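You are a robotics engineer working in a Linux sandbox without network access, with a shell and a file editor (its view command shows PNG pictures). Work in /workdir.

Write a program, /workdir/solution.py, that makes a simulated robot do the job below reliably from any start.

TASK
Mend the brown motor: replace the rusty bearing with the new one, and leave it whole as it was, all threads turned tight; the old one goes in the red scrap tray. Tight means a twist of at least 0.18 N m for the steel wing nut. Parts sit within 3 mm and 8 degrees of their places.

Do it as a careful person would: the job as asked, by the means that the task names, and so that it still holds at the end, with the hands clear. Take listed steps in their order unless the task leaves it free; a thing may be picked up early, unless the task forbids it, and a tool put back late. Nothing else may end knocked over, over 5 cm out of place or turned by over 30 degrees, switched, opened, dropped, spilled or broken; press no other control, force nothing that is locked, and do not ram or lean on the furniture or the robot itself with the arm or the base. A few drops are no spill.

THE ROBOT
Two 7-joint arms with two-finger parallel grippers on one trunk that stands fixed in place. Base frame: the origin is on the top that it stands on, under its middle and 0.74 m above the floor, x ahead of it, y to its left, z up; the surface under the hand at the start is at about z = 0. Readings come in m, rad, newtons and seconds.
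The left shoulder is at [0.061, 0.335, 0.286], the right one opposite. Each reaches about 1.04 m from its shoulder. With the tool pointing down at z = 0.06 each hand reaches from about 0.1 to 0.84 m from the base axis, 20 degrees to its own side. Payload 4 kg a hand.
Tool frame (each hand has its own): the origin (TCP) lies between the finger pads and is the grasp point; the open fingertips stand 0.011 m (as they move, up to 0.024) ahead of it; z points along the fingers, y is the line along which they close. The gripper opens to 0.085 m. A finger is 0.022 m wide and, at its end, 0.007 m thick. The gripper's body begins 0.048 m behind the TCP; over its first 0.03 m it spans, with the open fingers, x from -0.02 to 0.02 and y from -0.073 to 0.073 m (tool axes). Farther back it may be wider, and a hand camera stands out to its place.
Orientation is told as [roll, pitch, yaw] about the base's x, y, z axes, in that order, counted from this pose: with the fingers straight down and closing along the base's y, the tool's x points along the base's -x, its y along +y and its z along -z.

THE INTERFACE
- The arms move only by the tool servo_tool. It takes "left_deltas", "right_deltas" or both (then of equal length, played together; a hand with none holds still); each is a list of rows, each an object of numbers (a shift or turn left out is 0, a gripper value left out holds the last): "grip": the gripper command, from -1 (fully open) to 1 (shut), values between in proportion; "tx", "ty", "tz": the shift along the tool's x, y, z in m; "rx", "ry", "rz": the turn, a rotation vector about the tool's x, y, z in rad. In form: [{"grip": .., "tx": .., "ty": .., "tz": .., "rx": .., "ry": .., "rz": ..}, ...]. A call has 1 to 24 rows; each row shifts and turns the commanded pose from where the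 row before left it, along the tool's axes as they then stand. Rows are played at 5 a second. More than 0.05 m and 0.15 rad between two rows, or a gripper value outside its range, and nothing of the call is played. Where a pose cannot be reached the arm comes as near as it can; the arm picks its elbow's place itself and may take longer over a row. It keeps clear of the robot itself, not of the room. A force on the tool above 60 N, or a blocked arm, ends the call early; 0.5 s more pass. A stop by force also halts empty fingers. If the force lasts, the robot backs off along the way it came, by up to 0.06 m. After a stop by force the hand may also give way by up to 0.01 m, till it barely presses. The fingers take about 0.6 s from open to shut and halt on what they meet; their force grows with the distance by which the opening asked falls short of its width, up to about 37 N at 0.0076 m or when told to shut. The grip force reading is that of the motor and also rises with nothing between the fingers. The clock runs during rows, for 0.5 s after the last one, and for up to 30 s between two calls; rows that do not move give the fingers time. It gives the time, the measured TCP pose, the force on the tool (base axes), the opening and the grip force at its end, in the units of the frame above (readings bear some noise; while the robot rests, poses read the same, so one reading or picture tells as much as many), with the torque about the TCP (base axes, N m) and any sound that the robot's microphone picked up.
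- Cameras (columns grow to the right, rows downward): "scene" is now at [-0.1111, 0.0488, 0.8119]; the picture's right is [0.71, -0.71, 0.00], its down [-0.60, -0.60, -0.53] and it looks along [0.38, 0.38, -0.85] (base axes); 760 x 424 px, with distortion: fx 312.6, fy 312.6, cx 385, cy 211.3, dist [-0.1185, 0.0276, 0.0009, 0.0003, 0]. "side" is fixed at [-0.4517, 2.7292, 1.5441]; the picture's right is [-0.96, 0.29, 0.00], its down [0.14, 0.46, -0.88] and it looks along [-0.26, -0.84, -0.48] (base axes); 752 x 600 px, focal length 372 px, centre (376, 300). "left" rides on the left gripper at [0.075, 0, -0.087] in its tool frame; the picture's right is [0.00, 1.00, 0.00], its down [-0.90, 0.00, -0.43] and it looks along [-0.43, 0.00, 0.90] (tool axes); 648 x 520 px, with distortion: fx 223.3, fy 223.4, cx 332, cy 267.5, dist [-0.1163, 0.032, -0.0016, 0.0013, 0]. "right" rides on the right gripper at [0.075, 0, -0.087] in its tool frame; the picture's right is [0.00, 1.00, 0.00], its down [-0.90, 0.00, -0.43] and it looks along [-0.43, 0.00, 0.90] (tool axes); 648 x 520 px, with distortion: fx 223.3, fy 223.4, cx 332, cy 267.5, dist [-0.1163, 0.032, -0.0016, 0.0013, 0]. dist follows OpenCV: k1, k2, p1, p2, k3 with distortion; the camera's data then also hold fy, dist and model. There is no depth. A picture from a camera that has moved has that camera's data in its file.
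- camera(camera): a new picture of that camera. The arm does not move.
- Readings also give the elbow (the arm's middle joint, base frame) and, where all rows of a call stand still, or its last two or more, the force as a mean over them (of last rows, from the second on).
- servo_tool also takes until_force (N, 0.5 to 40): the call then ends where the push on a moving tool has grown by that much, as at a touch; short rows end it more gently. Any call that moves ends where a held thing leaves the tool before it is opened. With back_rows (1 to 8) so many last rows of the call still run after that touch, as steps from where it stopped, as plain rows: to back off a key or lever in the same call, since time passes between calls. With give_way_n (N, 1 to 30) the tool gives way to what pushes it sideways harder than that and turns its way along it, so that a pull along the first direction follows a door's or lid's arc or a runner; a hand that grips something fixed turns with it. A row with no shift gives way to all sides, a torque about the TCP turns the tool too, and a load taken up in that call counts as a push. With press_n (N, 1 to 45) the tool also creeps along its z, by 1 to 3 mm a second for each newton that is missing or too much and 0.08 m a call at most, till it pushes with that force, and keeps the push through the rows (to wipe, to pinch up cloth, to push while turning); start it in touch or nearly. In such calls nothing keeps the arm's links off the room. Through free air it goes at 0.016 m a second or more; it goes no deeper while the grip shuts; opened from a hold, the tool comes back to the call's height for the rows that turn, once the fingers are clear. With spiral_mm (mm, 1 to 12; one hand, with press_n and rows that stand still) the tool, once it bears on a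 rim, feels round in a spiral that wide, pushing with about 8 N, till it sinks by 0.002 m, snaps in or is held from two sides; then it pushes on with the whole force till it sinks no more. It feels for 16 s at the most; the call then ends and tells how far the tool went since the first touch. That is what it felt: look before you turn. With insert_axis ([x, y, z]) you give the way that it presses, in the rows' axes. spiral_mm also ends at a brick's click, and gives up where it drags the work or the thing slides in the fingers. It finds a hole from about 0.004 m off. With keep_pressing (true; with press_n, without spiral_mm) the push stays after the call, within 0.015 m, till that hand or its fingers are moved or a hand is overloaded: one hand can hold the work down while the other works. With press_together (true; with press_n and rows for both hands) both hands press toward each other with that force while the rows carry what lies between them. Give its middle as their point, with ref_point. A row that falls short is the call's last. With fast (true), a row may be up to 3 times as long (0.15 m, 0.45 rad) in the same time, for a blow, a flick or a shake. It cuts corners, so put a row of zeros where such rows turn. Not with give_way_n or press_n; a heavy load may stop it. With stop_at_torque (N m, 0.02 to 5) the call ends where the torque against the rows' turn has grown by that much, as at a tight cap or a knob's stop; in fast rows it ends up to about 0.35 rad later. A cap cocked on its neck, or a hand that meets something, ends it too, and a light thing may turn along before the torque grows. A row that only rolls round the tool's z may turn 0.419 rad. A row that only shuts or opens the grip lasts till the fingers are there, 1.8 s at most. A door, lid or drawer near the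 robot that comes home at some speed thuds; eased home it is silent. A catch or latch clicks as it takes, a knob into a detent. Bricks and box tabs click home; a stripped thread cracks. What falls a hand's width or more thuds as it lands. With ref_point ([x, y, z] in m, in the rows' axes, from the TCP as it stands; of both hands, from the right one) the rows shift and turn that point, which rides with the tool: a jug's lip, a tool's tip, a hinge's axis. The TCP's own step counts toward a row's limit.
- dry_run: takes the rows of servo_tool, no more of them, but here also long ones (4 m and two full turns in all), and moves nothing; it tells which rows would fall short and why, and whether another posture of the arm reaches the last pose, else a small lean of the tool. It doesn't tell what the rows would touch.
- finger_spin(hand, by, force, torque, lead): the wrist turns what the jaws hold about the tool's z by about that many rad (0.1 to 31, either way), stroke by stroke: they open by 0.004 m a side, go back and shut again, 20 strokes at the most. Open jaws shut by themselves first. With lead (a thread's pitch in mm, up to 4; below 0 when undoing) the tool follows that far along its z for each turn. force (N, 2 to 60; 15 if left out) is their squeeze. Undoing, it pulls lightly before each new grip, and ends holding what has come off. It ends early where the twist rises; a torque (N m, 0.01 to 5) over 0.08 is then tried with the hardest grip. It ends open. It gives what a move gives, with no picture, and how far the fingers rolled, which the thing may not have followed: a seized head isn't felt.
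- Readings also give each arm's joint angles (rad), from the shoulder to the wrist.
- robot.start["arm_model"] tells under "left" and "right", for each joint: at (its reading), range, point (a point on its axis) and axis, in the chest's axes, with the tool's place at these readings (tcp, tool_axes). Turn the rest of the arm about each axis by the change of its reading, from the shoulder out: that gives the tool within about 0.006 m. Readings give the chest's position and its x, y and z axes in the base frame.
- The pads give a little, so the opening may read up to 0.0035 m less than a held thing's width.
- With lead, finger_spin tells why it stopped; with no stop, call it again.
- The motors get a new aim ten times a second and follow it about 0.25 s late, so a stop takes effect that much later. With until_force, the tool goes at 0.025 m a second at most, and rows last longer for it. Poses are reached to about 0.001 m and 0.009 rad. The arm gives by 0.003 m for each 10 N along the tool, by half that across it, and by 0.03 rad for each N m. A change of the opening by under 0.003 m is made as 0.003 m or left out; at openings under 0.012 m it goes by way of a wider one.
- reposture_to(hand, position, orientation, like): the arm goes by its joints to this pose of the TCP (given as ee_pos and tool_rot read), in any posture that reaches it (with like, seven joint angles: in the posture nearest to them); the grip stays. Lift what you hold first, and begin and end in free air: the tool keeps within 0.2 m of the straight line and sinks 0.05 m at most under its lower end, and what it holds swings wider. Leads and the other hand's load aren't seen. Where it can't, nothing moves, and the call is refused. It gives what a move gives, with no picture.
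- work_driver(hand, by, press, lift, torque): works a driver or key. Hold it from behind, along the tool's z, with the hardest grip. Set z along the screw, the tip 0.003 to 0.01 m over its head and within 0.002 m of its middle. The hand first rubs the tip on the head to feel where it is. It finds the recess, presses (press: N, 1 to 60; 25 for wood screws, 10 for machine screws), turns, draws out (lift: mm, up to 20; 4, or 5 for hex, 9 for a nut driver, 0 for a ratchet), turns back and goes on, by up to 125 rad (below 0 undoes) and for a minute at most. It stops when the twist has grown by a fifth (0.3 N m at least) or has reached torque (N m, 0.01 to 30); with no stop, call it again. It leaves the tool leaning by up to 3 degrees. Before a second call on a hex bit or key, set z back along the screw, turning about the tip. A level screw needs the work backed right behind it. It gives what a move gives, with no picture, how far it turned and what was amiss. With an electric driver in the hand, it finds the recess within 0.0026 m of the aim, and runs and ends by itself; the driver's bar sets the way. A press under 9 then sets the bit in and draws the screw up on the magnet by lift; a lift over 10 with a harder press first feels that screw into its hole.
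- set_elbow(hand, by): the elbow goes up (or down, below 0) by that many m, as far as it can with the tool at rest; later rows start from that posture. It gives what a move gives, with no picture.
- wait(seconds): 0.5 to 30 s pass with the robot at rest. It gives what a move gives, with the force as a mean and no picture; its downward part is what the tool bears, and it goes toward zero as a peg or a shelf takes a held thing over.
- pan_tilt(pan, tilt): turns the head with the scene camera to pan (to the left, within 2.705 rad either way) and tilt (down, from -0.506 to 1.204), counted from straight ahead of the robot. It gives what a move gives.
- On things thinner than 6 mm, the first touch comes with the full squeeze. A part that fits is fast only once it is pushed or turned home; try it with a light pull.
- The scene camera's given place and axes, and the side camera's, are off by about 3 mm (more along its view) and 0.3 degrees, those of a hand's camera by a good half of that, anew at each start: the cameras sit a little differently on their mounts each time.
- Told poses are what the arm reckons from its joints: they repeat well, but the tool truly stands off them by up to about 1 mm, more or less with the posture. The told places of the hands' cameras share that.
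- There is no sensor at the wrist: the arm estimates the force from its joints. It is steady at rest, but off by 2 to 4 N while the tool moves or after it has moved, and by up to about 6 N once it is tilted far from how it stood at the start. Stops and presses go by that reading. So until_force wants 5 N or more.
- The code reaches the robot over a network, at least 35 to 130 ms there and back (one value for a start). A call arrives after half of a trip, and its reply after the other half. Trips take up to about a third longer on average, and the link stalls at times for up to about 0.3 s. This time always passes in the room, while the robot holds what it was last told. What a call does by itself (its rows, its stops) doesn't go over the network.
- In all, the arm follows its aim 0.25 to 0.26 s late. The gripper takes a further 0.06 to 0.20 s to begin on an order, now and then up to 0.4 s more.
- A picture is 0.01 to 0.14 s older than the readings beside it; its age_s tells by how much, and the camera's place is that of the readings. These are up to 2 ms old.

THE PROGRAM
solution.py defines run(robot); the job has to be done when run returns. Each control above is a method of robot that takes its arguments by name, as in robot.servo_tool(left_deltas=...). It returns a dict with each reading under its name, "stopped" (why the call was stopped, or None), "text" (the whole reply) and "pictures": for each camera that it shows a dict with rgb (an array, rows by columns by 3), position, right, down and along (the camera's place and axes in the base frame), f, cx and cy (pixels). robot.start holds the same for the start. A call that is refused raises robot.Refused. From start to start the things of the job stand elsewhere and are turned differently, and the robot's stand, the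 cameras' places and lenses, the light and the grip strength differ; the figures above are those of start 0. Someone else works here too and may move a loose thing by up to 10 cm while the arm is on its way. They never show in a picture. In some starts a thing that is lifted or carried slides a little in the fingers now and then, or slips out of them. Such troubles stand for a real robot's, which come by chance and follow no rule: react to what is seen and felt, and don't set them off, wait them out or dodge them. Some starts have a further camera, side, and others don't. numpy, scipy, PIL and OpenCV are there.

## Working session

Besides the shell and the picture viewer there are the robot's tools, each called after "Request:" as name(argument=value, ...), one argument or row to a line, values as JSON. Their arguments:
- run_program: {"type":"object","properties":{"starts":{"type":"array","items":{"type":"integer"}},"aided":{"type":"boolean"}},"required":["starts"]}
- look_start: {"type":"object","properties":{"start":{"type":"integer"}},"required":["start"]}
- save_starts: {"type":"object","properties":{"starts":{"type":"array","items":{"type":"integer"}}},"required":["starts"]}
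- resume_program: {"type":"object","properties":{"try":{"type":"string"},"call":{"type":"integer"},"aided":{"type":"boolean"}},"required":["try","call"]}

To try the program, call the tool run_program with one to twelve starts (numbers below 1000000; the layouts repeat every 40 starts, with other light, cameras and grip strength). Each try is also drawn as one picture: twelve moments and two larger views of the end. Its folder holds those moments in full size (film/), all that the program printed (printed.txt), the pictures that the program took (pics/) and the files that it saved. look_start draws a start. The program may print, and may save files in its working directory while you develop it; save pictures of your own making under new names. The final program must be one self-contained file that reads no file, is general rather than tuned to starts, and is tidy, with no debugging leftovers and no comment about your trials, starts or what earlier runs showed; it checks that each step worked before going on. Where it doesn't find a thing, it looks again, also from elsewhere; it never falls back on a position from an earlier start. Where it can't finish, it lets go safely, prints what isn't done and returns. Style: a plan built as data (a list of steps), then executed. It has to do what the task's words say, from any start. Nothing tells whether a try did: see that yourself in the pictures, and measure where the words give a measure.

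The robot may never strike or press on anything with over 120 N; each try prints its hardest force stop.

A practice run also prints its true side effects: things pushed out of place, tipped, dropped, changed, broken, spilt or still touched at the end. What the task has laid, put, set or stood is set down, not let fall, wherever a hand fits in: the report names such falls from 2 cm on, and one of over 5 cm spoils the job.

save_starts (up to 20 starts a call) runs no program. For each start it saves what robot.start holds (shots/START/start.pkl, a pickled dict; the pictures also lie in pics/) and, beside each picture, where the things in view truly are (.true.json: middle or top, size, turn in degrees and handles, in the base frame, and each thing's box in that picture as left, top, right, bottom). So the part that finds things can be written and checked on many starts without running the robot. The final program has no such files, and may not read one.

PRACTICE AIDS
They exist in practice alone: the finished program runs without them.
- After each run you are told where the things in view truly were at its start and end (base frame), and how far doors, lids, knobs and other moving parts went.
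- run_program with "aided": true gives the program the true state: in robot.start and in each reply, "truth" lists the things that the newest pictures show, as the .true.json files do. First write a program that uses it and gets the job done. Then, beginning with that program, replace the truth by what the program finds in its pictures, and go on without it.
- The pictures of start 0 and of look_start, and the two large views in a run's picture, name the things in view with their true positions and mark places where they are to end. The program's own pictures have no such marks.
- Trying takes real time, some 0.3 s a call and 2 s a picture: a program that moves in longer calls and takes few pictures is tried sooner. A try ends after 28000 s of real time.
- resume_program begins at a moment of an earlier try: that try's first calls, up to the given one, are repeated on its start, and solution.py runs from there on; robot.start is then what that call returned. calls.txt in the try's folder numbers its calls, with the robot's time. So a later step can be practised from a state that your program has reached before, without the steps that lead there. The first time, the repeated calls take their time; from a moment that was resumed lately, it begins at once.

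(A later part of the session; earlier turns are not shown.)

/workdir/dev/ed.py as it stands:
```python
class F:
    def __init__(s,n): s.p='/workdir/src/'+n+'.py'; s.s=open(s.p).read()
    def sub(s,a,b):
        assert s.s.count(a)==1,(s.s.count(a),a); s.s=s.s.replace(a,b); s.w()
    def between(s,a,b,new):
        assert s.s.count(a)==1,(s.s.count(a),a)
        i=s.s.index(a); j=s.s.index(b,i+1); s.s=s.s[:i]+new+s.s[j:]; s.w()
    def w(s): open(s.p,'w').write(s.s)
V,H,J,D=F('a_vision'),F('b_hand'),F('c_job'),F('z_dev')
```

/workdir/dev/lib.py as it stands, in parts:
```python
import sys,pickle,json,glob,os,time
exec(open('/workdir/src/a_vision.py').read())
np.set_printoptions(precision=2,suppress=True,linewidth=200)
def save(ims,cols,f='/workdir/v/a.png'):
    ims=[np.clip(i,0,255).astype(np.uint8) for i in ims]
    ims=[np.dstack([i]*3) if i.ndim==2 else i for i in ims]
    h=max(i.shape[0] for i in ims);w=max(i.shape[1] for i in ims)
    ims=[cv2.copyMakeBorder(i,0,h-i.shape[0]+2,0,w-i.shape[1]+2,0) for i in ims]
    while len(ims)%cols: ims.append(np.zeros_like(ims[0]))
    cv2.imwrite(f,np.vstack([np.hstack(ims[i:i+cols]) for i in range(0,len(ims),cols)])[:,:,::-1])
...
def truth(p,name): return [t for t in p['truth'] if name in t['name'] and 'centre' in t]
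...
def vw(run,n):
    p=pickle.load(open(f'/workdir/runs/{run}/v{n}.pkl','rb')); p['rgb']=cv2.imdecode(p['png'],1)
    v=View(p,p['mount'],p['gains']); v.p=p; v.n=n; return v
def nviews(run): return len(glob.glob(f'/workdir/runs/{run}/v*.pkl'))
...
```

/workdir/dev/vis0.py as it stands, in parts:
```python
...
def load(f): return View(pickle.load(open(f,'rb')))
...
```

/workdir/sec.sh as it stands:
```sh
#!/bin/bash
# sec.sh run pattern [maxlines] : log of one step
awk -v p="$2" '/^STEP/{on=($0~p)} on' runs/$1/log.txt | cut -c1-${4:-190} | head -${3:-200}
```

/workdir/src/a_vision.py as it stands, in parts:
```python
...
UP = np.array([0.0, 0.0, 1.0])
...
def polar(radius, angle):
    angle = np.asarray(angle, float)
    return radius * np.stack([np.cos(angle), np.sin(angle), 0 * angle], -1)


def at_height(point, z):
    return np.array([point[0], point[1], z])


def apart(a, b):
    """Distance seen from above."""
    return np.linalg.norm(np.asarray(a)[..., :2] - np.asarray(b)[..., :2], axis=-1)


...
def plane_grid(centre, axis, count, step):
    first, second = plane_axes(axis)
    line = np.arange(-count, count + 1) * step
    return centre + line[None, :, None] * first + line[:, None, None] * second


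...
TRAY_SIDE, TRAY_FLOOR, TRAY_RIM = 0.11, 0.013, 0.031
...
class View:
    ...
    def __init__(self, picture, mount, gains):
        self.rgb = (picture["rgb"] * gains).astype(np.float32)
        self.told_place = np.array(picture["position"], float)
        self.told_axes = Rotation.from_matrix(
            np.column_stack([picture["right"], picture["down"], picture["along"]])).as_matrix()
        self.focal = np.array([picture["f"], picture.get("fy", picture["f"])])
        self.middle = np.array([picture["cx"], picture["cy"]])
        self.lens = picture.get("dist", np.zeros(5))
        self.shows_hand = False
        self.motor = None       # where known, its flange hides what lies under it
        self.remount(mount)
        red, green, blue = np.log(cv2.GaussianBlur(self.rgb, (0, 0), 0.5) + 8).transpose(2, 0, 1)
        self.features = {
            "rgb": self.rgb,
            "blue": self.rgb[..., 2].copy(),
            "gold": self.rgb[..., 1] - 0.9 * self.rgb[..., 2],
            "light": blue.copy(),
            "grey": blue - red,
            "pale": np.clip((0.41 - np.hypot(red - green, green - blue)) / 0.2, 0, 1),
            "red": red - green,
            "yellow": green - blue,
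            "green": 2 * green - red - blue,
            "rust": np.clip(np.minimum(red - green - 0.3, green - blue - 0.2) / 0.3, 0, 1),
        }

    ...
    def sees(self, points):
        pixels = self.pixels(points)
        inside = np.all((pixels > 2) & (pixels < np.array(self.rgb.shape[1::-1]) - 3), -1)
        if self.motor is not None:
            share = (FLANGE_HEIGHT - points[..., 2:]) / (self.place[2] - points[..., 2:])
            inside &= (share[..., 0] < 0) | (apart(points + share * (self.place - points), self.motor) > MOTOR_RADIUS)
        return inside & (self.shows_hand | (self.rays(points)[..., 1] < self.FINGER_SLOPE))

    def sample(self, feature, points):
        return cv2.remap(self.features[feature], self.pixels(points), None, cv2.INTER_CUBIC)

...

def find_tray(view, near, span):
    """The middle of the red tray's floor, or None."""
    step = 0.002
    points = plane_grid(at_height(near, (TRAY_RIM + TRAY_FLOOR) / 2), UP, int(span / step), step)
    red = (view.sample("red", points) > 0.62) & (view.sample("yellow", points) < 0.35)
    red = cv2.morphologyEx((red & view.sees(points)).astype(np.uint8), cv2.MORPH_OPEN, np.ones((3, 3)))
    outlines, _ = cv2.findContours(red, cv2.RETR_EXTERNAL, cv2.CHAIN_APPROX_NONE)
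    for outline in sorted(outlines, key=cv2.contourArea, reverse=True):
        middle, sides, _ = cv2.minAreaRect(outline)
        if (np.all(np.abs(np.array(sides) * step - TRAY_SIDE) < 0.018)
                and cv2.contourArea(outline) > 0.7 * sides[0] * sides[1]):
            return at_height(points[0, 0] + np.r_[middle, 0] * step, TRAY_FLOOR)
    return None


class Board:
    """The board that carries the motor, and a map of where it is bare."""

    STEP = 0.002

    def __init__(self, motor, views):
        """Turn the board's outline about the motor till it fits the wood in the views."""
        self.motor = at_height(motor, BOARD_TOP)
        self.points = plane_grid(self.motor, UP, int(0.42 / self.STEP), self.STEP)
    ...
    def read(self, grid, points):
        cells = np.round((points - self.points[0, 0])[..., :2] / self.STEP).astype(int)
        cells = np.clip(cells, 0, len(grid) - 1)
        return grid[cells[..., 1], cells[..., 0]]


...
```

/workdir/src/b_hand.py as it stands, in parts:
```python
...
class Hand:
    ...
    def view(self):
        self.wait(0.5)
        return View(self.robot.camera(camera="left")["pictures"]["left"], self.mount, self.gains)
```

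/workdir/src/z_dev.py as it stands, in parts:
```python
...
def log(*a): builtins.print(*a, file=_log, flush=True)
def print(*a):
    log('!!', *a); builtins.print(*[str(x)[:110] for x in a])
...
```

View /workdir/v/a.png

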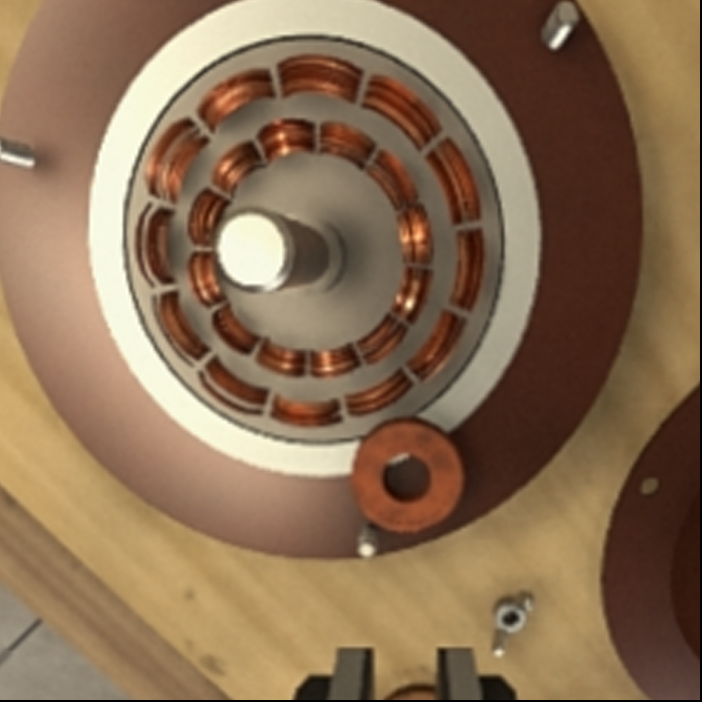

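```bash
cd /workdir && ./sec.sh 025_start15 'lay the rusty' 400 190 | grep -vE 'best_match|PIC' | sed -n 18,110p
```

```text
CHAOS rusty bearing row 8 [346.1 434.8 131.4]
  #296 603s 20r  [346.1 434.8 131.4] r-3,0,-3.013 F1,0,-1 M-0.06 o0.0 J-0.8,0.3,-0.6,-0.1 CHAOS: the held thing left the tool  T:rusbea[375.0 460.0 54.0]t0y-119 rel[28.9 25.2 -77.4]
!! lay the rusty bearing in the red tray: CHAOS: the held thing left the tool
 >recover 
  #298 606s 0r second=1.5 [346.0 434.8 131.3] r-3,0,-3.013 F1,-0,-1 M-0.06 o0.0 J-0.8,0.3,-0.6,-0.1  
!! freeing the hand: the rusty bearing slipped out
 >recover 
  #300 608s 1r  [346.0 434.8 131.3] r-3,0,-3.013 F1,-0,-1 M-0.07 o11.9 J-0.8,0.3,-0.6,-0.1  
  #301 609s 4r  [345.8 434.3 181.6] r-3,0,-3.013 F1,0,-1 M-0.05 o11.9 J-0.9,0.2,-0.6,0.0  
  #302 612s 10r  [214.2 377.2 199.5] r0,0,2.983 F2,0,0 M0.06 o11.9 J-1.1,-0.3,-0.6,0.8  
 =find_tray v35 [290.7 366.7 288.7] 0.3000 -> [290.1 366.5 13.0]
 >locate rusty bearing
  #305 615s 6r  [271.7 446.6 174.6] r0,0,2.983 F-0,-1,1 M0.03 o11.9 J-1.1,0.1,-0.6,0.6  
  #308 618s 5r  [300.3 472.3 174.6] r0,0,2.983 F1,-2,-0 M-0.01 o11.9 J-1.1,0.2,-0.6,0.5  
  #311 621s 5r  [360.1 462.3 174.4] r0,0,2.983 F-0,0,-0 M0.06 o11.9 J-0.9,0.3,-0.6,0.3  
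 =grip_yaw rusty bearing P([376.4 460.8 47.0] t0.0@0 s0.35 h0) -> -3.8990
 >close_on rusty bearing P([376.4 460.8 47.0] t0.0@0 s0.35 h0) -3.8990
  #314 624s 1r  [360.0 462.3 174.4] r0,0,2.983 F-0,0,-1 M0.08 o50.0 J-0.9,0.3,-0.6,0.3  
  #315 625s 3r  [359.6 463.0 175.2] r-4,-2,2.382 F2,-1,0 M-0.06 o50.0 J-1.2,0.4,-1.0,0.7  
  #316 626s 5r  [375.8 460.4 95.8] r-4,-2,2.386 F1,1,1 M0.06 o50.0 J-1.0,0.6,-0.8,0.5  
 >settle [376.4 460.8 96.0] .
  #317 628s 8r until_=8 [375.5 460.5 70.3] r-4,-2,2.384 F-0,-2,1 M0.03 o50.0 J-0.9,0.6,-0.8,0.4  
 >settle [376.4 460.8 71.0] .
  #318 629s 2r  [376.6 461.1 70.5] r-4,-2,2.386 F0,-2,-0 M0.11 o50.0 J-0.9,0.6,-0.8,0.4  
  #319 631s 1r  [376.9 461.0 71.1] r-5,-2,2.384 F-0,-1,7 M-0.01 o33.7 J-0.9,0.6,-0.8,0.4  
  #320 632s 2r  [376.9 461.2 76.0] r-4,-2,2.386 F1,1,-1 M0.01 o33.7 J-0.9,0.6,-0.8,0.4  
 =comes_free 0.0060 -> True
  #321 633s 2r  [376.4 460.6 100.0] r-5,-2,2.384 F0,1,-2 M-0.05 o33.7 J-1.0,0.6,-0.8,0.5  
  #322 634s 4r  [376.8 461.1 100.4] r0,3,-3.004 F2,-1,-0 M-0.01 o33.7 J-0.5,0.4,-0.2,0.1  
  #323 637s 11r  [260.5 363.1 160.1] r2,2,-3.007 F0,-2,0 M-0.02 o33.7 J-0.4,-0.0,-0.2,0.0  
 =find_tray v39 [290.1 366.5 13.0] 0.2000 -> [288.6 365.0 13.0]
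 >lay_down [296.5 366.1 13.0] -3.0066
  #326 640s 8r  [296.8 366.4 55.5] r-2,-49,-3.005 F0,-0,-1 M0.04 o33.7 J-0.3,0.4,-0.1,-0.2   T:rusbea[295.0 366.0 38.0]t3y-67 rel[-1.8 -0.4 -17.5]
  #327 643s 17r until_=6 [296.3 366.9 36.4] r0,-49,-3.005 F1,-1,2 M0.12 o33.7 J-0.2,0.5,-0.1,-0.2 TOUCH 
  #328 644s 1r  [296.3 366.9 36.3] r0,-49,-3.007 F2,-1,1 M0.13 o50.3 J-0.2,0.5,-0.1,-0.2   T:rusbea[295.0 366.0 19.0]t0y-66 rel[-1.3 -0.9 -17.3]
  #329 646s 2r  [296.3 366.8 66.4] r-2,-49,-3.007 F0,-1,-2 M-0.04 o50.3 J-0.3,0.4,-0.2,-0.2  
  #330 648s 10r  [215.0 376.7 200.0] r0,-5,2.979 F1,-1,-1 M-0.07 o50.3 J-0.6,-0.2,-0.3,0.6  
 =find_tray v40 [292.0 365.7 288.9] 0.3000 -> None
  #333 651s 7r  [272.7 408.6 270.1] r0,-2,2.981 F0,-1,-1 M-0.05 o50.3 J-0.6,-0.1,-0.2,0.6  
 =find_tray v41 [349.2 397.3 359.1] 0.3000 -> None
  #336 656s 13r  [498.9 634.8 270.2] r0,-2,2.981 F1,-0,-2 M0.02 o50.3 J-0.7,0.6,-0.1,0.7  
 =find_tray v42 [575.2 623.8 359.5] 0.3000 -> None
!! lay the rusty bearing in the red tray: the red tray is not to be found
 >recover 
  #340 661s 13r  [272.5 408.5 269.8] r0,-2,2.981 F2,2,-0 M0.02 o50.3 J-0.6,-0.1,-0.2,0.6  
 =find_tray v43 [349.1 397.4 358.7] 0.3000 -> [291.0 366.8 13.0]
 >locate rusty bearing
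  #343 664s 7r  [222.3 378.1 175.0] r0,-2,2.979 F1,0,-1 M-0.10 o50.3 J-0.6,-0.1,-0.2,0.5  
  #346 668s 5r  [290.7 367.3 174.6] r0,-2,2.979 F-0,-1,-1 M0.04 o50.3 J-0.5,0.0,-0.3,0.3  
 =grip_yaw rusty bearing P([294.6 366.7 9.0] t0.0@0 s0.37 h0) -> -3.2990
 >close_on rusty bearing P([294.6 366.7 9.0] t0.0@0 s0.37 h0) -3.2990
  #349 670s 1r  [290.6 367.3 174.6] r0,-2,2.979 F0,-1,-1 M0.05 o50.3 J-0.5,0.0,-0.3,0.3  
  #350 672s 6r  [294.6 367.1 57.4] r17,-56,2.983 F0,-0,1 M0.03 o50.3 J-0.4,0.4,-0.2,-0.0  
 >settle [294.6 366.7 58.0] .
  #351 674s 8r until_=8 [294.7 367.0 34.4] r12,-56,2.983 F1,-1,5 M-0.02 o50.7 J-0.3,0.5,-0.2,-0.1  
 >settle [294.6 366.7 33.0] .
  #352 675s 2r  [294.7 367.2 34.3] r10,-54,2.983 F2,-1,5 M-0.02 o50.7 J-0.3,0.5,-0.2,-0.1  
  #353 676s 2r  [295.0 367.5 33.8] r9,-52,2.983 F1,1,8 M0.08 o51.3 J-0.3,0.5,-0.1,-0.1  
  #354 677s 2r  [294.9 367.0 34.1] r10,-60,2.984 F1,1,7 M0.10 o51.3 J-0.3,0.5,-0.2,-0.1  
  #355 678s 2r  [295.0 367.8 33.9] r9,-58,2.984 F0,0,9 M0.02 o51.3 J-0.3,0.5,-0.1,-0.1  
  #356 680s 1r  [296.5 367.2 36.7] r9,-54,2.985 F0,1,16 M0.05 o34.7 J-0.3,0.5,-0.2,-0.1   T:redtra[290.0 359.0 20.0]t0y-133 rel[-6.5 -8.2 -16.7]
  #357 681s 2r  [295.7 367.1 36.8] r19,-61,2.983 F1,-0,2 M0.02 o34.7 J-0.3,0.5,-0.2,-0.0  
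  #358 681s 1r  [295.5 366.9 36.5] r10,-54,2.983 F0,-2,16 M-0.04 o34.7 J-0.3,0.5,-0.2,-0.1  
 =comes_free 0.0060 -> False
  #359 683s 1r  [295.2 366.7 36.4] r11,-56,2.983 F2,-2,-0 M0.00 o49.6 J-0.3,0.5,-0.2,-0.1  
  #360 684s 2r  [294.4 366.6 59.9] r18,-58,2.983 F-0,-1,-1 M0.04 o49.6 J-0.4,0.4,-0.3,-0.0  
!! lay the rusty bearing in the red tray: the rusty bearing is held fast
 >recover 
  #362 686s 1r  [294.3 366.4 59.7] r19,-58,2.983 F0,-1,-1 M0.05 o61.5 J-0.4,0.4,-0.3,-0.0  
  #363 687s 4r  [298.1 366.6 109.8] r17,-57,2.983 F-1,-1,-2 M-0.02 o61.5 J-0.5,0.3,-0.4,0.1  
  #364 689s 4r  [298.3 366.8 176.0] r17,-56,2.983 F1,-0,-2 M-0.08 o61.5 J-0.5,0.1,-0.4,0.3  
  #365 690s 6r  [217.7 378.7 200.1] r3,-2,2.983 F2,-0,-0 M-0.14 o61.5 J-0.6,-0.2,-0.3,0.6  
 =find_tray v46 [294.3 368.1 289.1] 0.3000 -> [290.4 359.0 13.0]
 >locate rusty bearing
  #368 693s 4r  [219.6 379.1 174.8] r10,-12,2.983 F0,-0,1 M0.10 o61.5 J-0.6,-0.1,-0.3,0.6  
  #371 696s 6r  [290.6 367.1 174.4] r4,0,2.984 F-1,-1,-1 M0.05 o61.5 J-0.5,0.0,-0.4,0.3  
 =grip_yaw rusty bearing P([294.6 366.5 9.0] t0.0@0 s0.37 h0) -> -3.2990
 >close_on rusty bearing P([294.6 366.5 9.0] t0.0@0 s0.37 h0) -3.2990
  #374 699s 1r  [290.5 367.1 174.5] r4,0,2.984 F-1,-0,-0 M0.09 o49.6 J-0.5,0.0,-0.4,0.3  
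  #375 701s 6r  [294.0 366.3 57.2] r21,-61,2.985 F0,-2,1 M-0.04 o49.6 J-0.4,0.4,-0.3,-0.0  
 >settle [294.6 366.5 58.0] .
  #376 702s 2r  [294.0 366.4 57.4] r21,-61,2.985 F0,-2,1 M-0.03 o49.6 J-0.4,0.4,-0.3,-0.0  
  #377 704s 8r until_=8 [294.1 366.5 34.4] r16,-59,2.984 F-1,-1,6 M0.10 o50.0 J-0.3,0.5,-0.2,-0.1  
 >settle [294.6 366.5 33.0] .
  #378 705s 2r  [294.2 366.9 34.2] r12,-59,2.985 F-1,-0,9 M0.07 o50.0 J-0.3,0.5,-0.2,-0.1  
  #379 706s 2r  [294.2 366.9 34.2] r12,-57,2.984 F-1,-0,9 M0.06 o50.0 J-0.3,0.5,-0.2,-0.1  
  #380 707s 2r  [294.2 366.9 33.9] r9,-58,2.986 F-1,0,11 M0.08 o50.3 J-0.3,0.5,-0.2,-0.1  
  #381 708s 1r  [295.0 366.5 36.5] r12,-54,2.981 F-0,-3,18 M0.03 o34.7 J-0.3,0.5,-0.2,-0.1   T:redtra[290.0 352.0 20.0]t0y-134 rel[-5.0 -14.5 -16.5]
  #382 709s 2r  [294.7 366.4 36.8] r17,-56,2.981 F2,-1,3 M-0.05 o34.7 J-0.3,0.5,-0.2,-0.1  
  #383 710s 1r  [294.5 366.3 36.4] r10,-52,2.979 F-0,-3,18 M-0.09 o34.7 J-0.3,0.5,-0.2,-0.1  
 =comes_free 0.0060 -> False
  #384 712s 1r  [294.0 365.7 36.5] r11,-54,2.977 F0,-1,-1 M-0.13 o49.6 J-0.3,0.5,-0.2,-0.1  
  #385 713s 3r  [294.2 366.1 60.4] r20,-56,2.978 F0,-1,-1 M-0.05 o49.6 J-0.4,0.4,-0.3,-0.0  
```

```bash
cd /workdir && ./sec.sh 025_start28 'lay the rusty' 600 190 | grep -E '!!|T:|>close_on|>pinch|>stand|>draw|comes_free|>lay_down|limit|CHAOS' | head -60
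```

```text
 >close_on rusty bearing P([483.5 553.4 68.0] t0.0@0 s0.37 h0) -3.0640
 =comes_free 0.0060 -> True
CHAOS rusty bearing row 2 [433.7 527.5 164.7]
  #324 651s 24r  [433.7 527.5 164.7] r0,-1,-2.698 F1,2,-1 M0.00 o0.0 J-0.7,0.5,-0.3,-0.1 CHAOS: the held thing left the tool  T:rusbea[437.0 527.0 58.0]t162y17 rel[3.3 -0.5 -106.7]
!! lay the rusty bearing in the red tray: CHAOS: the held thing left the tool
!! freeing the hand: the rusty bearing slipped out
 >close_on rusty bearing P([436.3 527.2 49.0] t0.0@0 s0.30 h0) -3.0640
  #344 678s 1r  [437.2 531.0 77.9] r-18,2,-3.061 F-4,5,13 M-0.07 o35.2 J-0.7,0.6,-0.3,0.1   T:rusbea[437.0 531.0 59.0]t162y16 rel[-0.2 0.0 -18.9]
 =comes_free 0.0060 -> False
!! lay the rusty bearing in the red tray: the rusty bearing is held fast
 >close_on rusty bearing P([436.2 527.8 50.0] t0.0@0 s0.31 h0) -3.0640
  #369 708s 1r  [437.2 531.3 78.0] r-5,4,-3.063 F-3,4,16 M-0.01 o35.2 J-0.7,0.6,-0.3,0.1   T:rusbea[437.0 531.0 59.0]t162y14 rel[-0.2 -0.3 -19.0]
 =comes_free 0.0060 -> False
!! lay the rusty bearing in the red tray: the rusty bearing is held fast
 >close_on rusty bearing P([436.4 528.1 49.0] t0.0@0 s0.31 h0) -3.0640
!! lay the rusty bearing in the red tray: the arm does not get to its place
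 >close_on rusty bearing P([436.3 527.7 50.0] t0.0@0 s0.31 h0) -3.0640
 =comes_free 0.0060 -> False
!! lay the rusty bearing in the red tray: the rusty bearing is held fast
 >close_on rusty bearing P([436.4 526.5 50.0] t0.0@0 s0.30 h0) -3.0640
  #435 790s 1r  [438.1 528.0 78.1] r-9,4,-3.063 F-0,4,12 M0.01 o33.6 J-0.7,0.6,-0.3,0.2   T:rusbea[439.0 528.0 59.0]t162y4 rel[0.9 0.0 -19.1]
  #437 792s 1r  [438.4 526.2 78.4] r-3,-2,-3.063 F0,1,-2 M0.03 o33.6 J-0.7,0.6,-0.3,0.2 stopped in row 1 (left hand): the force on the tool passed its limit at 60 N (the readings 
!! lay the rusty bearing in the red tray: stopped in row 1 (left hand): the force on the tool passed its limit at 60 N (the readings are from after the stop); the commanded pose is now the m
 >lay_down [557.6 689.0 9.0] -3.0640
  #442 803s 1r  [559.0 688.4 37.9] r1,3,-3.065 F-0,0,-0 M0.11 o49.6 J-0.7,1.0,-0.2,0.4   T:rusbea[561.0 688.0 15.0]t180y3 rel[2.0 -0.4 -22.9]
 >close_on rusty bearing P([560.2 688.2 9.0] t0.0@0 s0.44 h0) -2.7140
 =comes_free 0.0060 -> True
CHAOS rusty bearing row 13 [356.6 528.2 107.0]
  #462 835s 24r  [356.6 528.2 107.0] r0,0,-2.677 F0,0,-1 M-0.10 o0.0 J-0.7,0.4,-0.2,-0.0 CHAOS: the held thing left the tool  T:rusbea[392.0 557.0 54.0]t180y3 rel[35.4 28.8 -53.0]
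!! lay the rusty bearing in the red tray: CHAOS: the held thing left the tool
!! freeing the hand: the rusty bearing slipped out
 >close_on rusty bearing P([392.4 557.0 49.0] t0.0@0 s0.36 h0) -4.0140
 =comes_free 0.0060 -> True
  #489 872s 16r  [202.6 404.3 160.0] r0,-112,-2.692 F0,2,-2 M-0.06 o34.8 J-0.4,-0.0,0.1,0.0   T:rusbea[200.0 403.0 141.0]t174y78 rel[-2.6 -1.3 -19.0]
 >lay_down [235.5 421.1 13.0] -2.6880
  #492 875s 8r  [235.4 420.9 58.5] r5,-199,-2.688 F0,1,-2 M0.01 o34.8 J-0.4,0.4,0.1,0.1   T:rusbea[231.0 419.0 39.0]t169y79 rel[-4.4 -1.9 -19.5]
  #493 878s 18r until_=6 [235.2 420.8 38.1] r4,-199,-2.688 F0,2,-2 M0.05 o34.8 J-0.5,0.5,0.0,0.1 TOUCH  T:rusbea[231.0 419.0 19.0]t179y78 rel[-4.2 -1.8 -19.1]
```

```bash
cd /workdir && grep -E '^  #(42[4-9]|43[0-9]|44[0-2]) ' runs/025_start28/log.txt | cut -c1-170; python - <<'E'
exec(open('dev/lib.py').read())
ims=[]
for r,n,c in [('025_start15',40,[.29,.366,.02]),('025_start15',41,[.29,.366,.02]),('024_start32',33,[.226,.417,.02]),('024_start15',30,[.29,.366,.02])]:
    v=vw(r,n)
    pts=plane_grid(np.array(c),UP,50,0.002)
    red=(v.sample("red",pts)>0.62); yl=(v.sample("yellow",pts)<0.35)
    f=lambda a: cv2.resize(a.astype(np.float32),(300,300),interpolation=cv2.INTER_NEAREST)
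    ims+=[f(v.sample('rgb',pts)), f(v.sample('red',pts)*200), f(v.sample('yellow',pts)*300+50), f((red&yl&v.sees(pts))*255)]
save(ims,4)
E
```

```text
  #424 778s 10r  [361.6 521.5 173.7] r5,-4,-3.064 F-0,1,-1 M-0.03 o62.8 J-0.8,0.3,-0.3,0.4  
  #426 PIC v53
  #427 781s 5r  [420.0 525.5 175.0] r5,-4,-3.064 F-0,1,-1 M0.08 o62.8 J-0.7,0.4,-0.3,0.3  
  #429 PIC v54
  #430 784s 1r  [420.0 525.4 175.0] r5,-4,-3.064 F-0,2,-1 M0.09 o50.8 J-0.7,0.4,-0.3,0.3  
  #431 785s 5r  [435.9 526.4 98.6] r5,-4,-3.064 F0,2,-1 M-0.05 o50.8 J-0.7,0.6,-0.3,0.2  
  #432 787s 8r until_=8 [435.6 527.2 75.8] r-2,-2,-3.063 F-0,0,5 M0.04 o51.2 J-0.7,0.6,-0.3,0.2  
  #433 788s 2r  [435.6 527.3 75.7] r-4,-2,-3.061 F-1,1,6 M0.08 o51.2 J-0.7,0.6,-0.3,0.2  
  #434 789s 2r  [435.7 527.6 75.3] r-9,-2,-3.059 F-4,2,10 M0.12 o51.6 J-0.7,0.6,-0.3,0.2  
  #435 790s 1r  [438.1 528.0 78.1] r-9,4,-3.063 F-0,4,12 M0.01 o33.6 J-0.7,0.6,-0.3,0.2   T:rusbea[439.0 528.0 59.0]t162y4 rel[0.9 0.0 -19.1]
  #436 791s 2r  [436.9 525.8 78.8] r2,0,-3.063 F1,4,0 M0.12 o33.6 J-0.7,0.6,-0.3,0.2  
  #437 792s 1r  [438.4 526.2 78.4] r-3,-2,-3.063 F0,1,-2 M0.03 o33.6 J-0.7,0.6,-0.3,0.2 stopped in row 1 (left hand): the force on the tool passed its limit at 60 N (the 
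  #439 796s 8r  [437.6 526.0 165.6] r1,3,-3.065 F0,1,-1 M-0.02 o33.6 J-0.7,0.5,-0.3,0.2  
  #440 800s 17r  [558.5 688.3 54.4] r1,2,-3.065 F2,0,-1 M-0.03 o33.6 J-0.7,1.0,-0.3,0.4  
  #441 802s 16r until_=6 [559.0 688.5 38.0] r1,2,-3.065 F-0,0,0 M0.12 o33.6 J-0.7,1.0,-0.2,0.4 TOUCH 
  #442 803s 1r  [559.0 688.4 37.9] r1,3,-3.065 F-0,0,-0 M0.11 o49.6 J-0.7,1.0,-0.2,0.4   T:rusbea[561.0 688.0 15.0]t180y3 rel[2.0 -0.4 -22.9]
```

View /workdir/v/a.png

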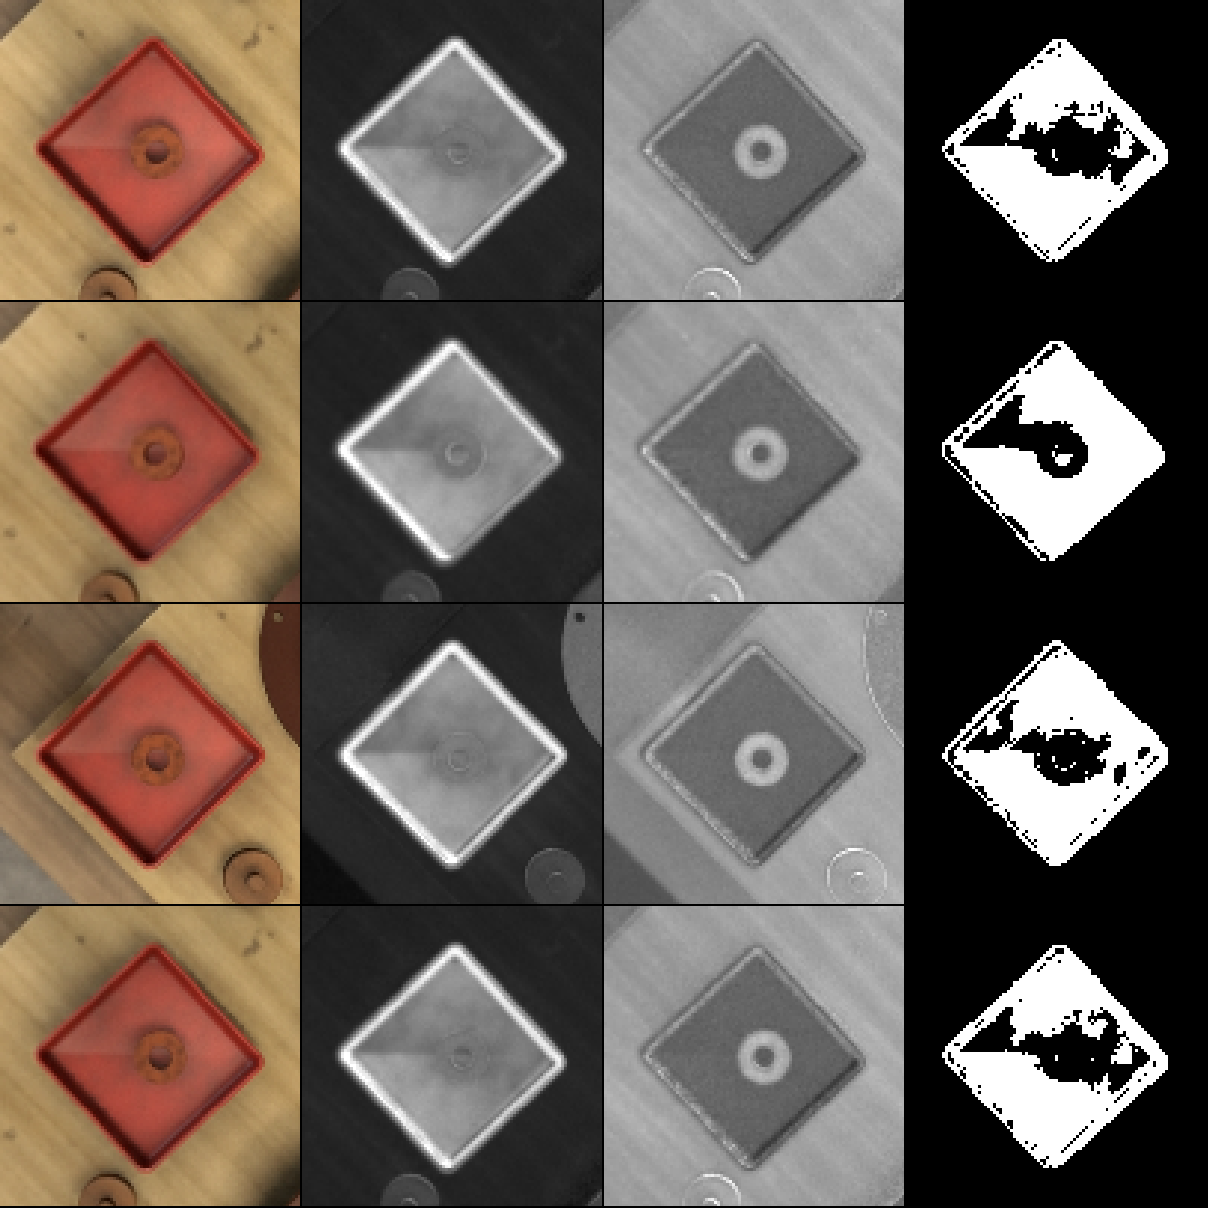

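```bash
cd /workdir && cat > dev/traystat.py <<'E'
exec(open('dev/lib.py').read())
import re
out=[]
for run in sorted(os.listdir('runs')):
    if not re.match(r'0(21|24|25|20)_',run): continue
    L=open(f'runs/{run}/log.txt').read()
    for m in re.finditer(r'=find_tray v(\d+) \[([^\]]*)\] ([\d.]+) -> (.*)',L):
        n=int(m[1]); v=vw(run,n)
        t=[x for x in v.p['truth'] or [] if 'tray' in x['name']]
        out.append((run,n,np.array(m[2].split(),float)/1e3,float(m[3]),m[4],t))
pickle.dump(out,open('dev/trayviews.pkl','wb'))
print(len(out)); print(out[0])
E
python dev/traystat.py
```

```text
125
('021_start25', 26, array([0.38, 0.44, 0.36]), 0.3, '[252.2 413.6 13.0]', [{'name': 'red scrap tray', 'top': [0.251, 0.415, 0.013], 'size': [0.1, 0.1], 'yaw': 50.0}, {'name': 'red scrap tray', 'centre': [0.251, 0.415, 0.02], 'size': [0.11, 0.11, 0.022], 'yaw': 50.0, 'tilt': 0, 'foot_top_z': [0.009, 0.031]}])
```

```bash
cd /workdir && cat > dev/traystat2.py <<'E'
exec(open('dev/lib.py').read())
D=pickle.load(open('dev/trayviews.pkl','rb'))
rows=[]
for run,n,near,span,res,t in D:
    v=vw(run,n)
    t=[x for x in t if 'centre' in x]
    if not t: continue
    c=np.array(t[0]['centre']); a=np.radians(t[0]['yaw'])
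    g=np.mgrid[-.045:.0451:.003,-.045:.0451:.003]
    P=at_height(c,.013)+g[0][...,None]*polar(1,a)+g[1][...,None]*polar(1,a+np.pi/2)
    m=v.sees(P)&(apart(P,c)>.028)
    if m.mean()<.3: continue
    r,y=v.sample('red',P)[m],v.sample('yellow',P)[m]
    o=[]
    for name,rr in (('top cover',(.06,.09)),('fan motor',(.07,.09))):
        T=truth(v.p,name)
        if T:
            cc=np.array(T[0]['centre']); z=cc[2]-.021 if 'cover' in name else .048
            Q=at_height(cc,z)+np.stack([polar(q,np.arange(0,6.28,.05)) for q in np.linspace(*rr,6)])
            mm=v.sees(Q)
            if mm.sum()>50:
                r2,y2=v.sample('red',Q)[mm],v.sample('yellow',Q)[mm]
                o+=[np.percentile(r2,50),np.percentile(y2,50),np.percentile(r2-y2,[50,95])]
    print(run[4:],n,np.percentile(r,[2,50]),np.percentile(y,[50,98]),np.percentile(r-y,[2,50]),'|',*[np.round(x,2) for x in o],res=='None')
E
python dev/traystat2.py | awk 'NR%2==0' | cut -c1-170
```

```text
start25 29 [0.78 0.88] [0.2  0.25] [0.59 0.69] | False
start26 26 [0.66 0.81] [0.17 0.21] [0.53 0.64] | 0.27 0.2 [0.07 0.22] 0.27 0.21 [0.06 0.21] False
start26 30 [0.75 0.86] [0.2  0.24] [0.54 0.66] | False
start27 29 [0.66 0.79] [0.19 0.24] [0.46 0.6 ] | 0.52 0.33 [0.2 0.3] False
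start27 31 [0.63 0.78] [0.18 0.22] [0.45 0.6 ] | 0.53 0.34 [0.19 0.29] 0.24 0.21 [0.04 0.22] False
start28 29 [0.62 0.78] [0.18 0.22] [0.45 0.59] | 0.52 0.33 [0.19 0.25] False
start28 31 [0.63 0.77] [0.18 0.2 ] [0.46 0.6 ] | 0.53 0.33 [0.19 0.26] 0.27 0.19 [0.08 0.22] False
start29 29 [0.74 0.84] [0.18 0.23] [0.57 0.67] | 0.24 0.16 [0.08 0.18] False
start31 26 [0.65 0.79] [0.18 0.2 ] [0.48 0.62] | 0.54 0.33 [0.22 0.28] 0.27 0.19 [0.1  0.23] False
start31 30 [0.59 0.7 ] [0.17 0.21] [0.42 0.53] | 0.54 0.33 [0.21 0.29] False
start32 29 [0.63 0.79] [0.17 0.21] [0.46 0.62] | 0.54 0.32 [0.22 0.28] False
start33 28 [0.66 0.8 ] [0.18 0.21] [0.48 0.63] | 0.56 0.35 [0.21 0.3 ] 0.26 0.18 [0.08 0.23] False
start33 32 [0.58 0.7 ] [0.17 0.22] [0.41 0.53] | 0.56 0.35 [0.21 0.28] True
start34 26 [0.66 0.81] [0.16 0.2 ] [0.49 0.65] | 0.55 0.33 [0.21 0.31] 0.28 0.2 [0.09 0.24] False
start34 30 [0.58 0.7 ] [0.17 0.21] [0.41 0.53] | 0.55 0.33 [0.22 0.31] True
start35 26 [0.65 0.75] [0.15 0.2 ] [0.53 0.6 ] | 0.53 0.33 [0.2  0.25] 0.27 0.24 [0.04 0.2 ] False
start35 30 [0.75 0.86] [0.21 0.25] [0.54 0.66] | 0.54 0.34 [0.21 0.25] False
start15 29 [0.56 0.73] [0.16 0.2 ] [0.4  0.57] | 0.24 0.18 [0.06 0.16] False
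start15 31 [0.57 0.73] [0.16 0.19] [0.41 0.57] | 0.27 0.19 [0.08 0.22] False
start28 29 [0.62 0.78] [0.18 0.22] [0.45 0.6 ] | 0.53 0.33 [0.2  0.25] False
start28 31 [0.63 0.78] [0.18 0.2 ] [0.46 0.6 ] | 0.53 0.33 [0.2  0.26] 0.28 0.2 [0.1  0.22] False
start32 29 [0.58 0.7 ] [0.18 0.21] [0.4  0.52] | 0.54 0.32 [0.23 0.29] False
start32 33 [0.58 0.69] [0.18 0.2 ] [0.4  0.51] | 0.53 0.31 [0.23 0.28] True
start35 26 [0.65 0.76] [0.15 0.2 ] [0.53 0.61] | 0.54 0.34 [0.2  0.26] 0.28 0.24 [0.04 0.2 ] False
start35 30 [0.75 0.87] [0.21 0.26] [0.52 0.67] | 0.56 0.35 [0.21 0.26] False
start36 29 [0.77 0.86] [0.19 0.24] [0.58 0.67] | 0.52 0.33 [0.19 0.28] False
start37 26 [0.67 0.81] [0.16 0.19] [0.5  0.65] | 0.56 0.34 [0.22 0.29] 0.28 0.21 [0.08 0.22] False
start37 30 [0.59 0.71] [0.18 0.21] [0.41 0.53] | 0.56 0.33 [0.23 0.3 ] False
start38 29 [0.63 0.8 ] [0.17 0.21] [0.46 0.62] | 0.55 0.33 [0.21 0.29] False
start39 26 [0.7  0.81] [0.19 0.22] [0.52 0.62] | 0.26 0.16 [0.11 0.23] 0.25 0.19 [0.08 0.23] False
start39 30 [0.7  0.83] [0.2  0.23] [0.51 0.63] | False
start10 33 [0.57 0.69] [0.18 0.2 ] [0.39 0.51] | 0.53 0.31 [0.22 0.27] False
start10 39 [0.59 0.69] [0.18 0.2 ] [0.41 0.51] | 0.53 0.31 [0.22 0.27] False
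start10 45 [0.59 0.7 ] [0.18 0.2 ] [0.41 0.51] | 0.54 0.31 [0.23 0.28] False
start10 51 [0.58 0.69] [0.18 0.2 ] [0.41 0.51] | 0.53 0.31 [0.22 0.28] False
start11 35 [0.6  0.77] [0.18 0.22] [0.44 0.58] | 0.52 0.32 [0.2  0.26] False
start14 39 [0.67 0.75] [0.19 0.22] [0.48 0.55] | 0.53 0.33 [0.2  0.27] 0.24 0.18 [0.07 0.22] False
start14 43 [0.66 0.76] [0.19 0.23] [0.48 0.56] | 0.53 0.34 [0.2  0.27] False
start15 35 [0.56 0.68] [0.17 0.19] [0.4  0.52] | 0.24 0.18 [0.06 0.19] False
start15 40 [0.57 0.68] [0.17 0.19] [0.4  0.51] | 0.24 0.18 [0.06 0.17] True
start15 43 [0.57 0.74] [0.16 0.19] [0.41 0.57] | 0.26 0.19 [0.08 0.23] False
start15 49 [0.59 0.7 ] [0.17 0.25] [0.39 0.53] | 0.24 0.18 [0.06 0.17] False
start15 55 [0.57 0.67] [0.17 0.41] [0.18 0.5 ] | 0.23 0.17 [0.05 0.14] False
start18 32 [0.62 0.75] [0.17 0.19] [0.44 0.59] | 0.5 0.3 [0.2  0.25] 0.24 0.22 [0.03 0.2 ] False
start18 38 [0.58 0.68] [0.19 0.21] [0.39 0.49] | 0.51 0.31 [0.21 0.26] False
start18 42 [0.56 0.67] [0.19 0.21] [0.37 0.48] | 0.51 0.31 [0.21 0.26] True
start2 28 [0.66 0.78] [0.15 0.18] [0.5  0.64] | 0.52 0.29 [0.23 0.3 ] 0.28 0.21 [0.07 0.23] False
start2 34 [0.65 0.8 ] [0.17 0.21] [0.48 0.64] | 0.52 0.3 [0.23 0.3 ] False
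start21 27 [0.63 0.78] [0.2  0.24] [0.45 0.58] | 0.32 0.21 [0.11 0.2 ] False
start21 31 [0.56 0.66] [0.18 0.21] [0.38 0.48] | False
start23 29 [0.59 0.75] [0.2  0.23] [0.4  0.55] | 0.51 0.33 [0.18 0.24] False
start23 31 [0.62 0.76] [0.19 0.22] [0.42 0.57] | 0.51 0.33 [0.19 0.25] 0.26 0.22 [0.05 0.2 ] False
start28 40 [0.57 0.69] [0.18 0.21] [0.41 0.52] | 0.53 0.33 [0.21 0.26] False
start28 46 [0.59 0.7 ] [0.18 0.21] [0.42 0.52] | 0.53 0.33 [0.2  0.25] False
start28 52 [0.59 0.69] [0.18 0.21] [0.42 0.51] | 0.53 0.32 [0.2  0.25] False
start28 58 [0.58 0.69] [0.18 0.21] [0.41 0.51] | 0.53 0.32 [0.2  0.25] False
start28 63 [0.58 0.69] [0.18 0.21] [0.41 0.51] | 0.53 0.33 [0.21 0.25] True
start7 30 [0.62 0.78] [0.16 0.22] [0.43 0.61] | 0.28 0.2 [0.07 0.13] 0.26 0.21 [0.06 0.22] False
start7 34 [0.6  0.78] [0.17 0.21] [0.42 0.62] | 0.28 0.2 [0.07 0.12] 0.26 0.21 [0.05 0.23] False
start7 39 [0.59 0.78] [0.17 0.21] [0.41 0.62] | 0.29 0.2 [0.08 0.13] 0.26 0.21 [0.06 0.22] False
start7 43 [0.56 0.67] [0.18 0.23] [0.38 0.49] | True
```

```bash
cd /workdir && python - <<'E'
exec(open('dev/ed.py').read())
V.sub('''            "green": 2 * green - red - blue,
''','''            "green": 2 * green - red - blue,
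            "crimson": np.clip((red + blue - 2 * green - 0.25) / 0.17, 0, 1),
''')
V.between('def find_tray(view, near, span):','class Board:','''def find_tray(view, near, span):
    """The middle of the red tray's floor, or None."""
    step = 0.002
    points = plane_grid(at_height(near, (TRAY_RIM + TRAY_FLOOR) / 2), UP, int(span / step), step)
    seen = view.sees(points).astype(np.float32)
    sample = view.sample("crimson", points) * seen
    offsets = plane_grid(np.zeros(3), UP, int(0.9 * TRAY_SIDE / step), step)
    best, middle = 0.6, None
    for angle in np.arange(0, np.pi / 2, 0.05):
        beyond = np.abs(offsets @ polar(1, [angle, angle + np.pi / 2]).T).max(-1) - TRAY_SIDE / 2
        inside, around = (ring / ring.sum() for ring in (beyond < 0, np.abs(beyond - 0.006) < 0.006))
        scores = cv2.filter2D(sample, -1, inside - around) * (cv2.filter2D(seen, -1, inside) > 0.9)
        if scores.max() > best:
            best, middle = scores.max(), at_height(points.reshape(-1, 3)[scores.argmax()], TRAY_FLOOR)
    return middle


''')
E
cat > dev/traytest.py <<'E'
exec(open('dev/lib.py').read().replace("exec(open('/workdir/src/a_vision.py').read())","exec(open('/workdir/src/a_vision.py').read().replace('    return middle\\n\\n\\nclass Board','    return middle, best\\n\\n\\nclass Board').replace('best, middle = 0.6, None','best, middle = 0.0, None'))"))
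D=pickle.load(open('dev/trayviews.pkl','rb'))
o=[];t0=time.time()
for run,n,near,span,res,t in D:
    v=vw(run,n); m,b=find_tray(v,near,span)
    e=apart(m,t[0].get('top') or t[0]['centre'])*1e3 if t and m is not None else -1
    o.append((round(float(b),2),round(float(e),1),run,n,res=='None',span))
o.sort(); print(time.time()-t0)
for x in o[:14]: print(x)
print(max(x[1] for x in o if x[0]>.6), np.median([x[0] for x in o]))
# views without the tray
import random
random.seed(1);o=[]
for run in sorted({d[0] for d in D}):
    for n in random.sample(range(1,nviews(run)),5):
        v=vw(run,n); m,b=find_tray(v,v.place,.3); t=[x for x in v.p['truth'] or [] if 'tray' in x['name']]
        e=apart(m,t[0].get('top') or t[0]['centre'])*1e3 if t and m is not None else 999
        o.append((round(float(b),2),round(float(e),1),run,n))
print(sorted([x for x in o if x[1]>6])[-8:])
E
python dev/traytest.py
```

```text
37.87392067909241
(0.01, 461.0, '025_start21', 26, True, 0.3)
(0.12, 91.5, '025_start15', 42, True, 0.3)
(0.69, 4.0, '025_start18', 43, False, 0.3)
(0.7, 3.7, '025_start28', 64, False, 0.3)
(0.7, 5.5, '021_start34', 31, False, 0.3)
(0.71, 3.3, '024_start32', 34, False, 0.3)
(0.72, 3.1, '024_start28', 31, False, 0.3)
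(0.74, 2.5, '021_start33', 33, False, 0.3)
(0.75, 0.7, '021_start28', 31, False, 0.3)
(0.77, 1.7, '021_start27', 31, False, 0.3)
(0.77, 4.0, '025_start18', 32, False, 0.3)
(0.78, 1.5, '025_start7', 44, False, 0.3)
(0.78, 1.6, '025_start23', 31, False, 0.3)
(0.78, 2.5, '021_start28', 26, False, 0.3)
8.2 0.87
[(0.29, 63.4, '021_start29', 2), (0.29, 64.5, '024_start35', 48), (0.33, 62.2, '024_start36', 51), (0.54, 17.0, '021_start25', 64), (0.6, 11.3, '021_start28', 82), (0.67, 15.4, '024_start37', 6), (0.69, 7.0, '021_start29', 4), (0.73, 16.8, '025_start23', 1)]
```

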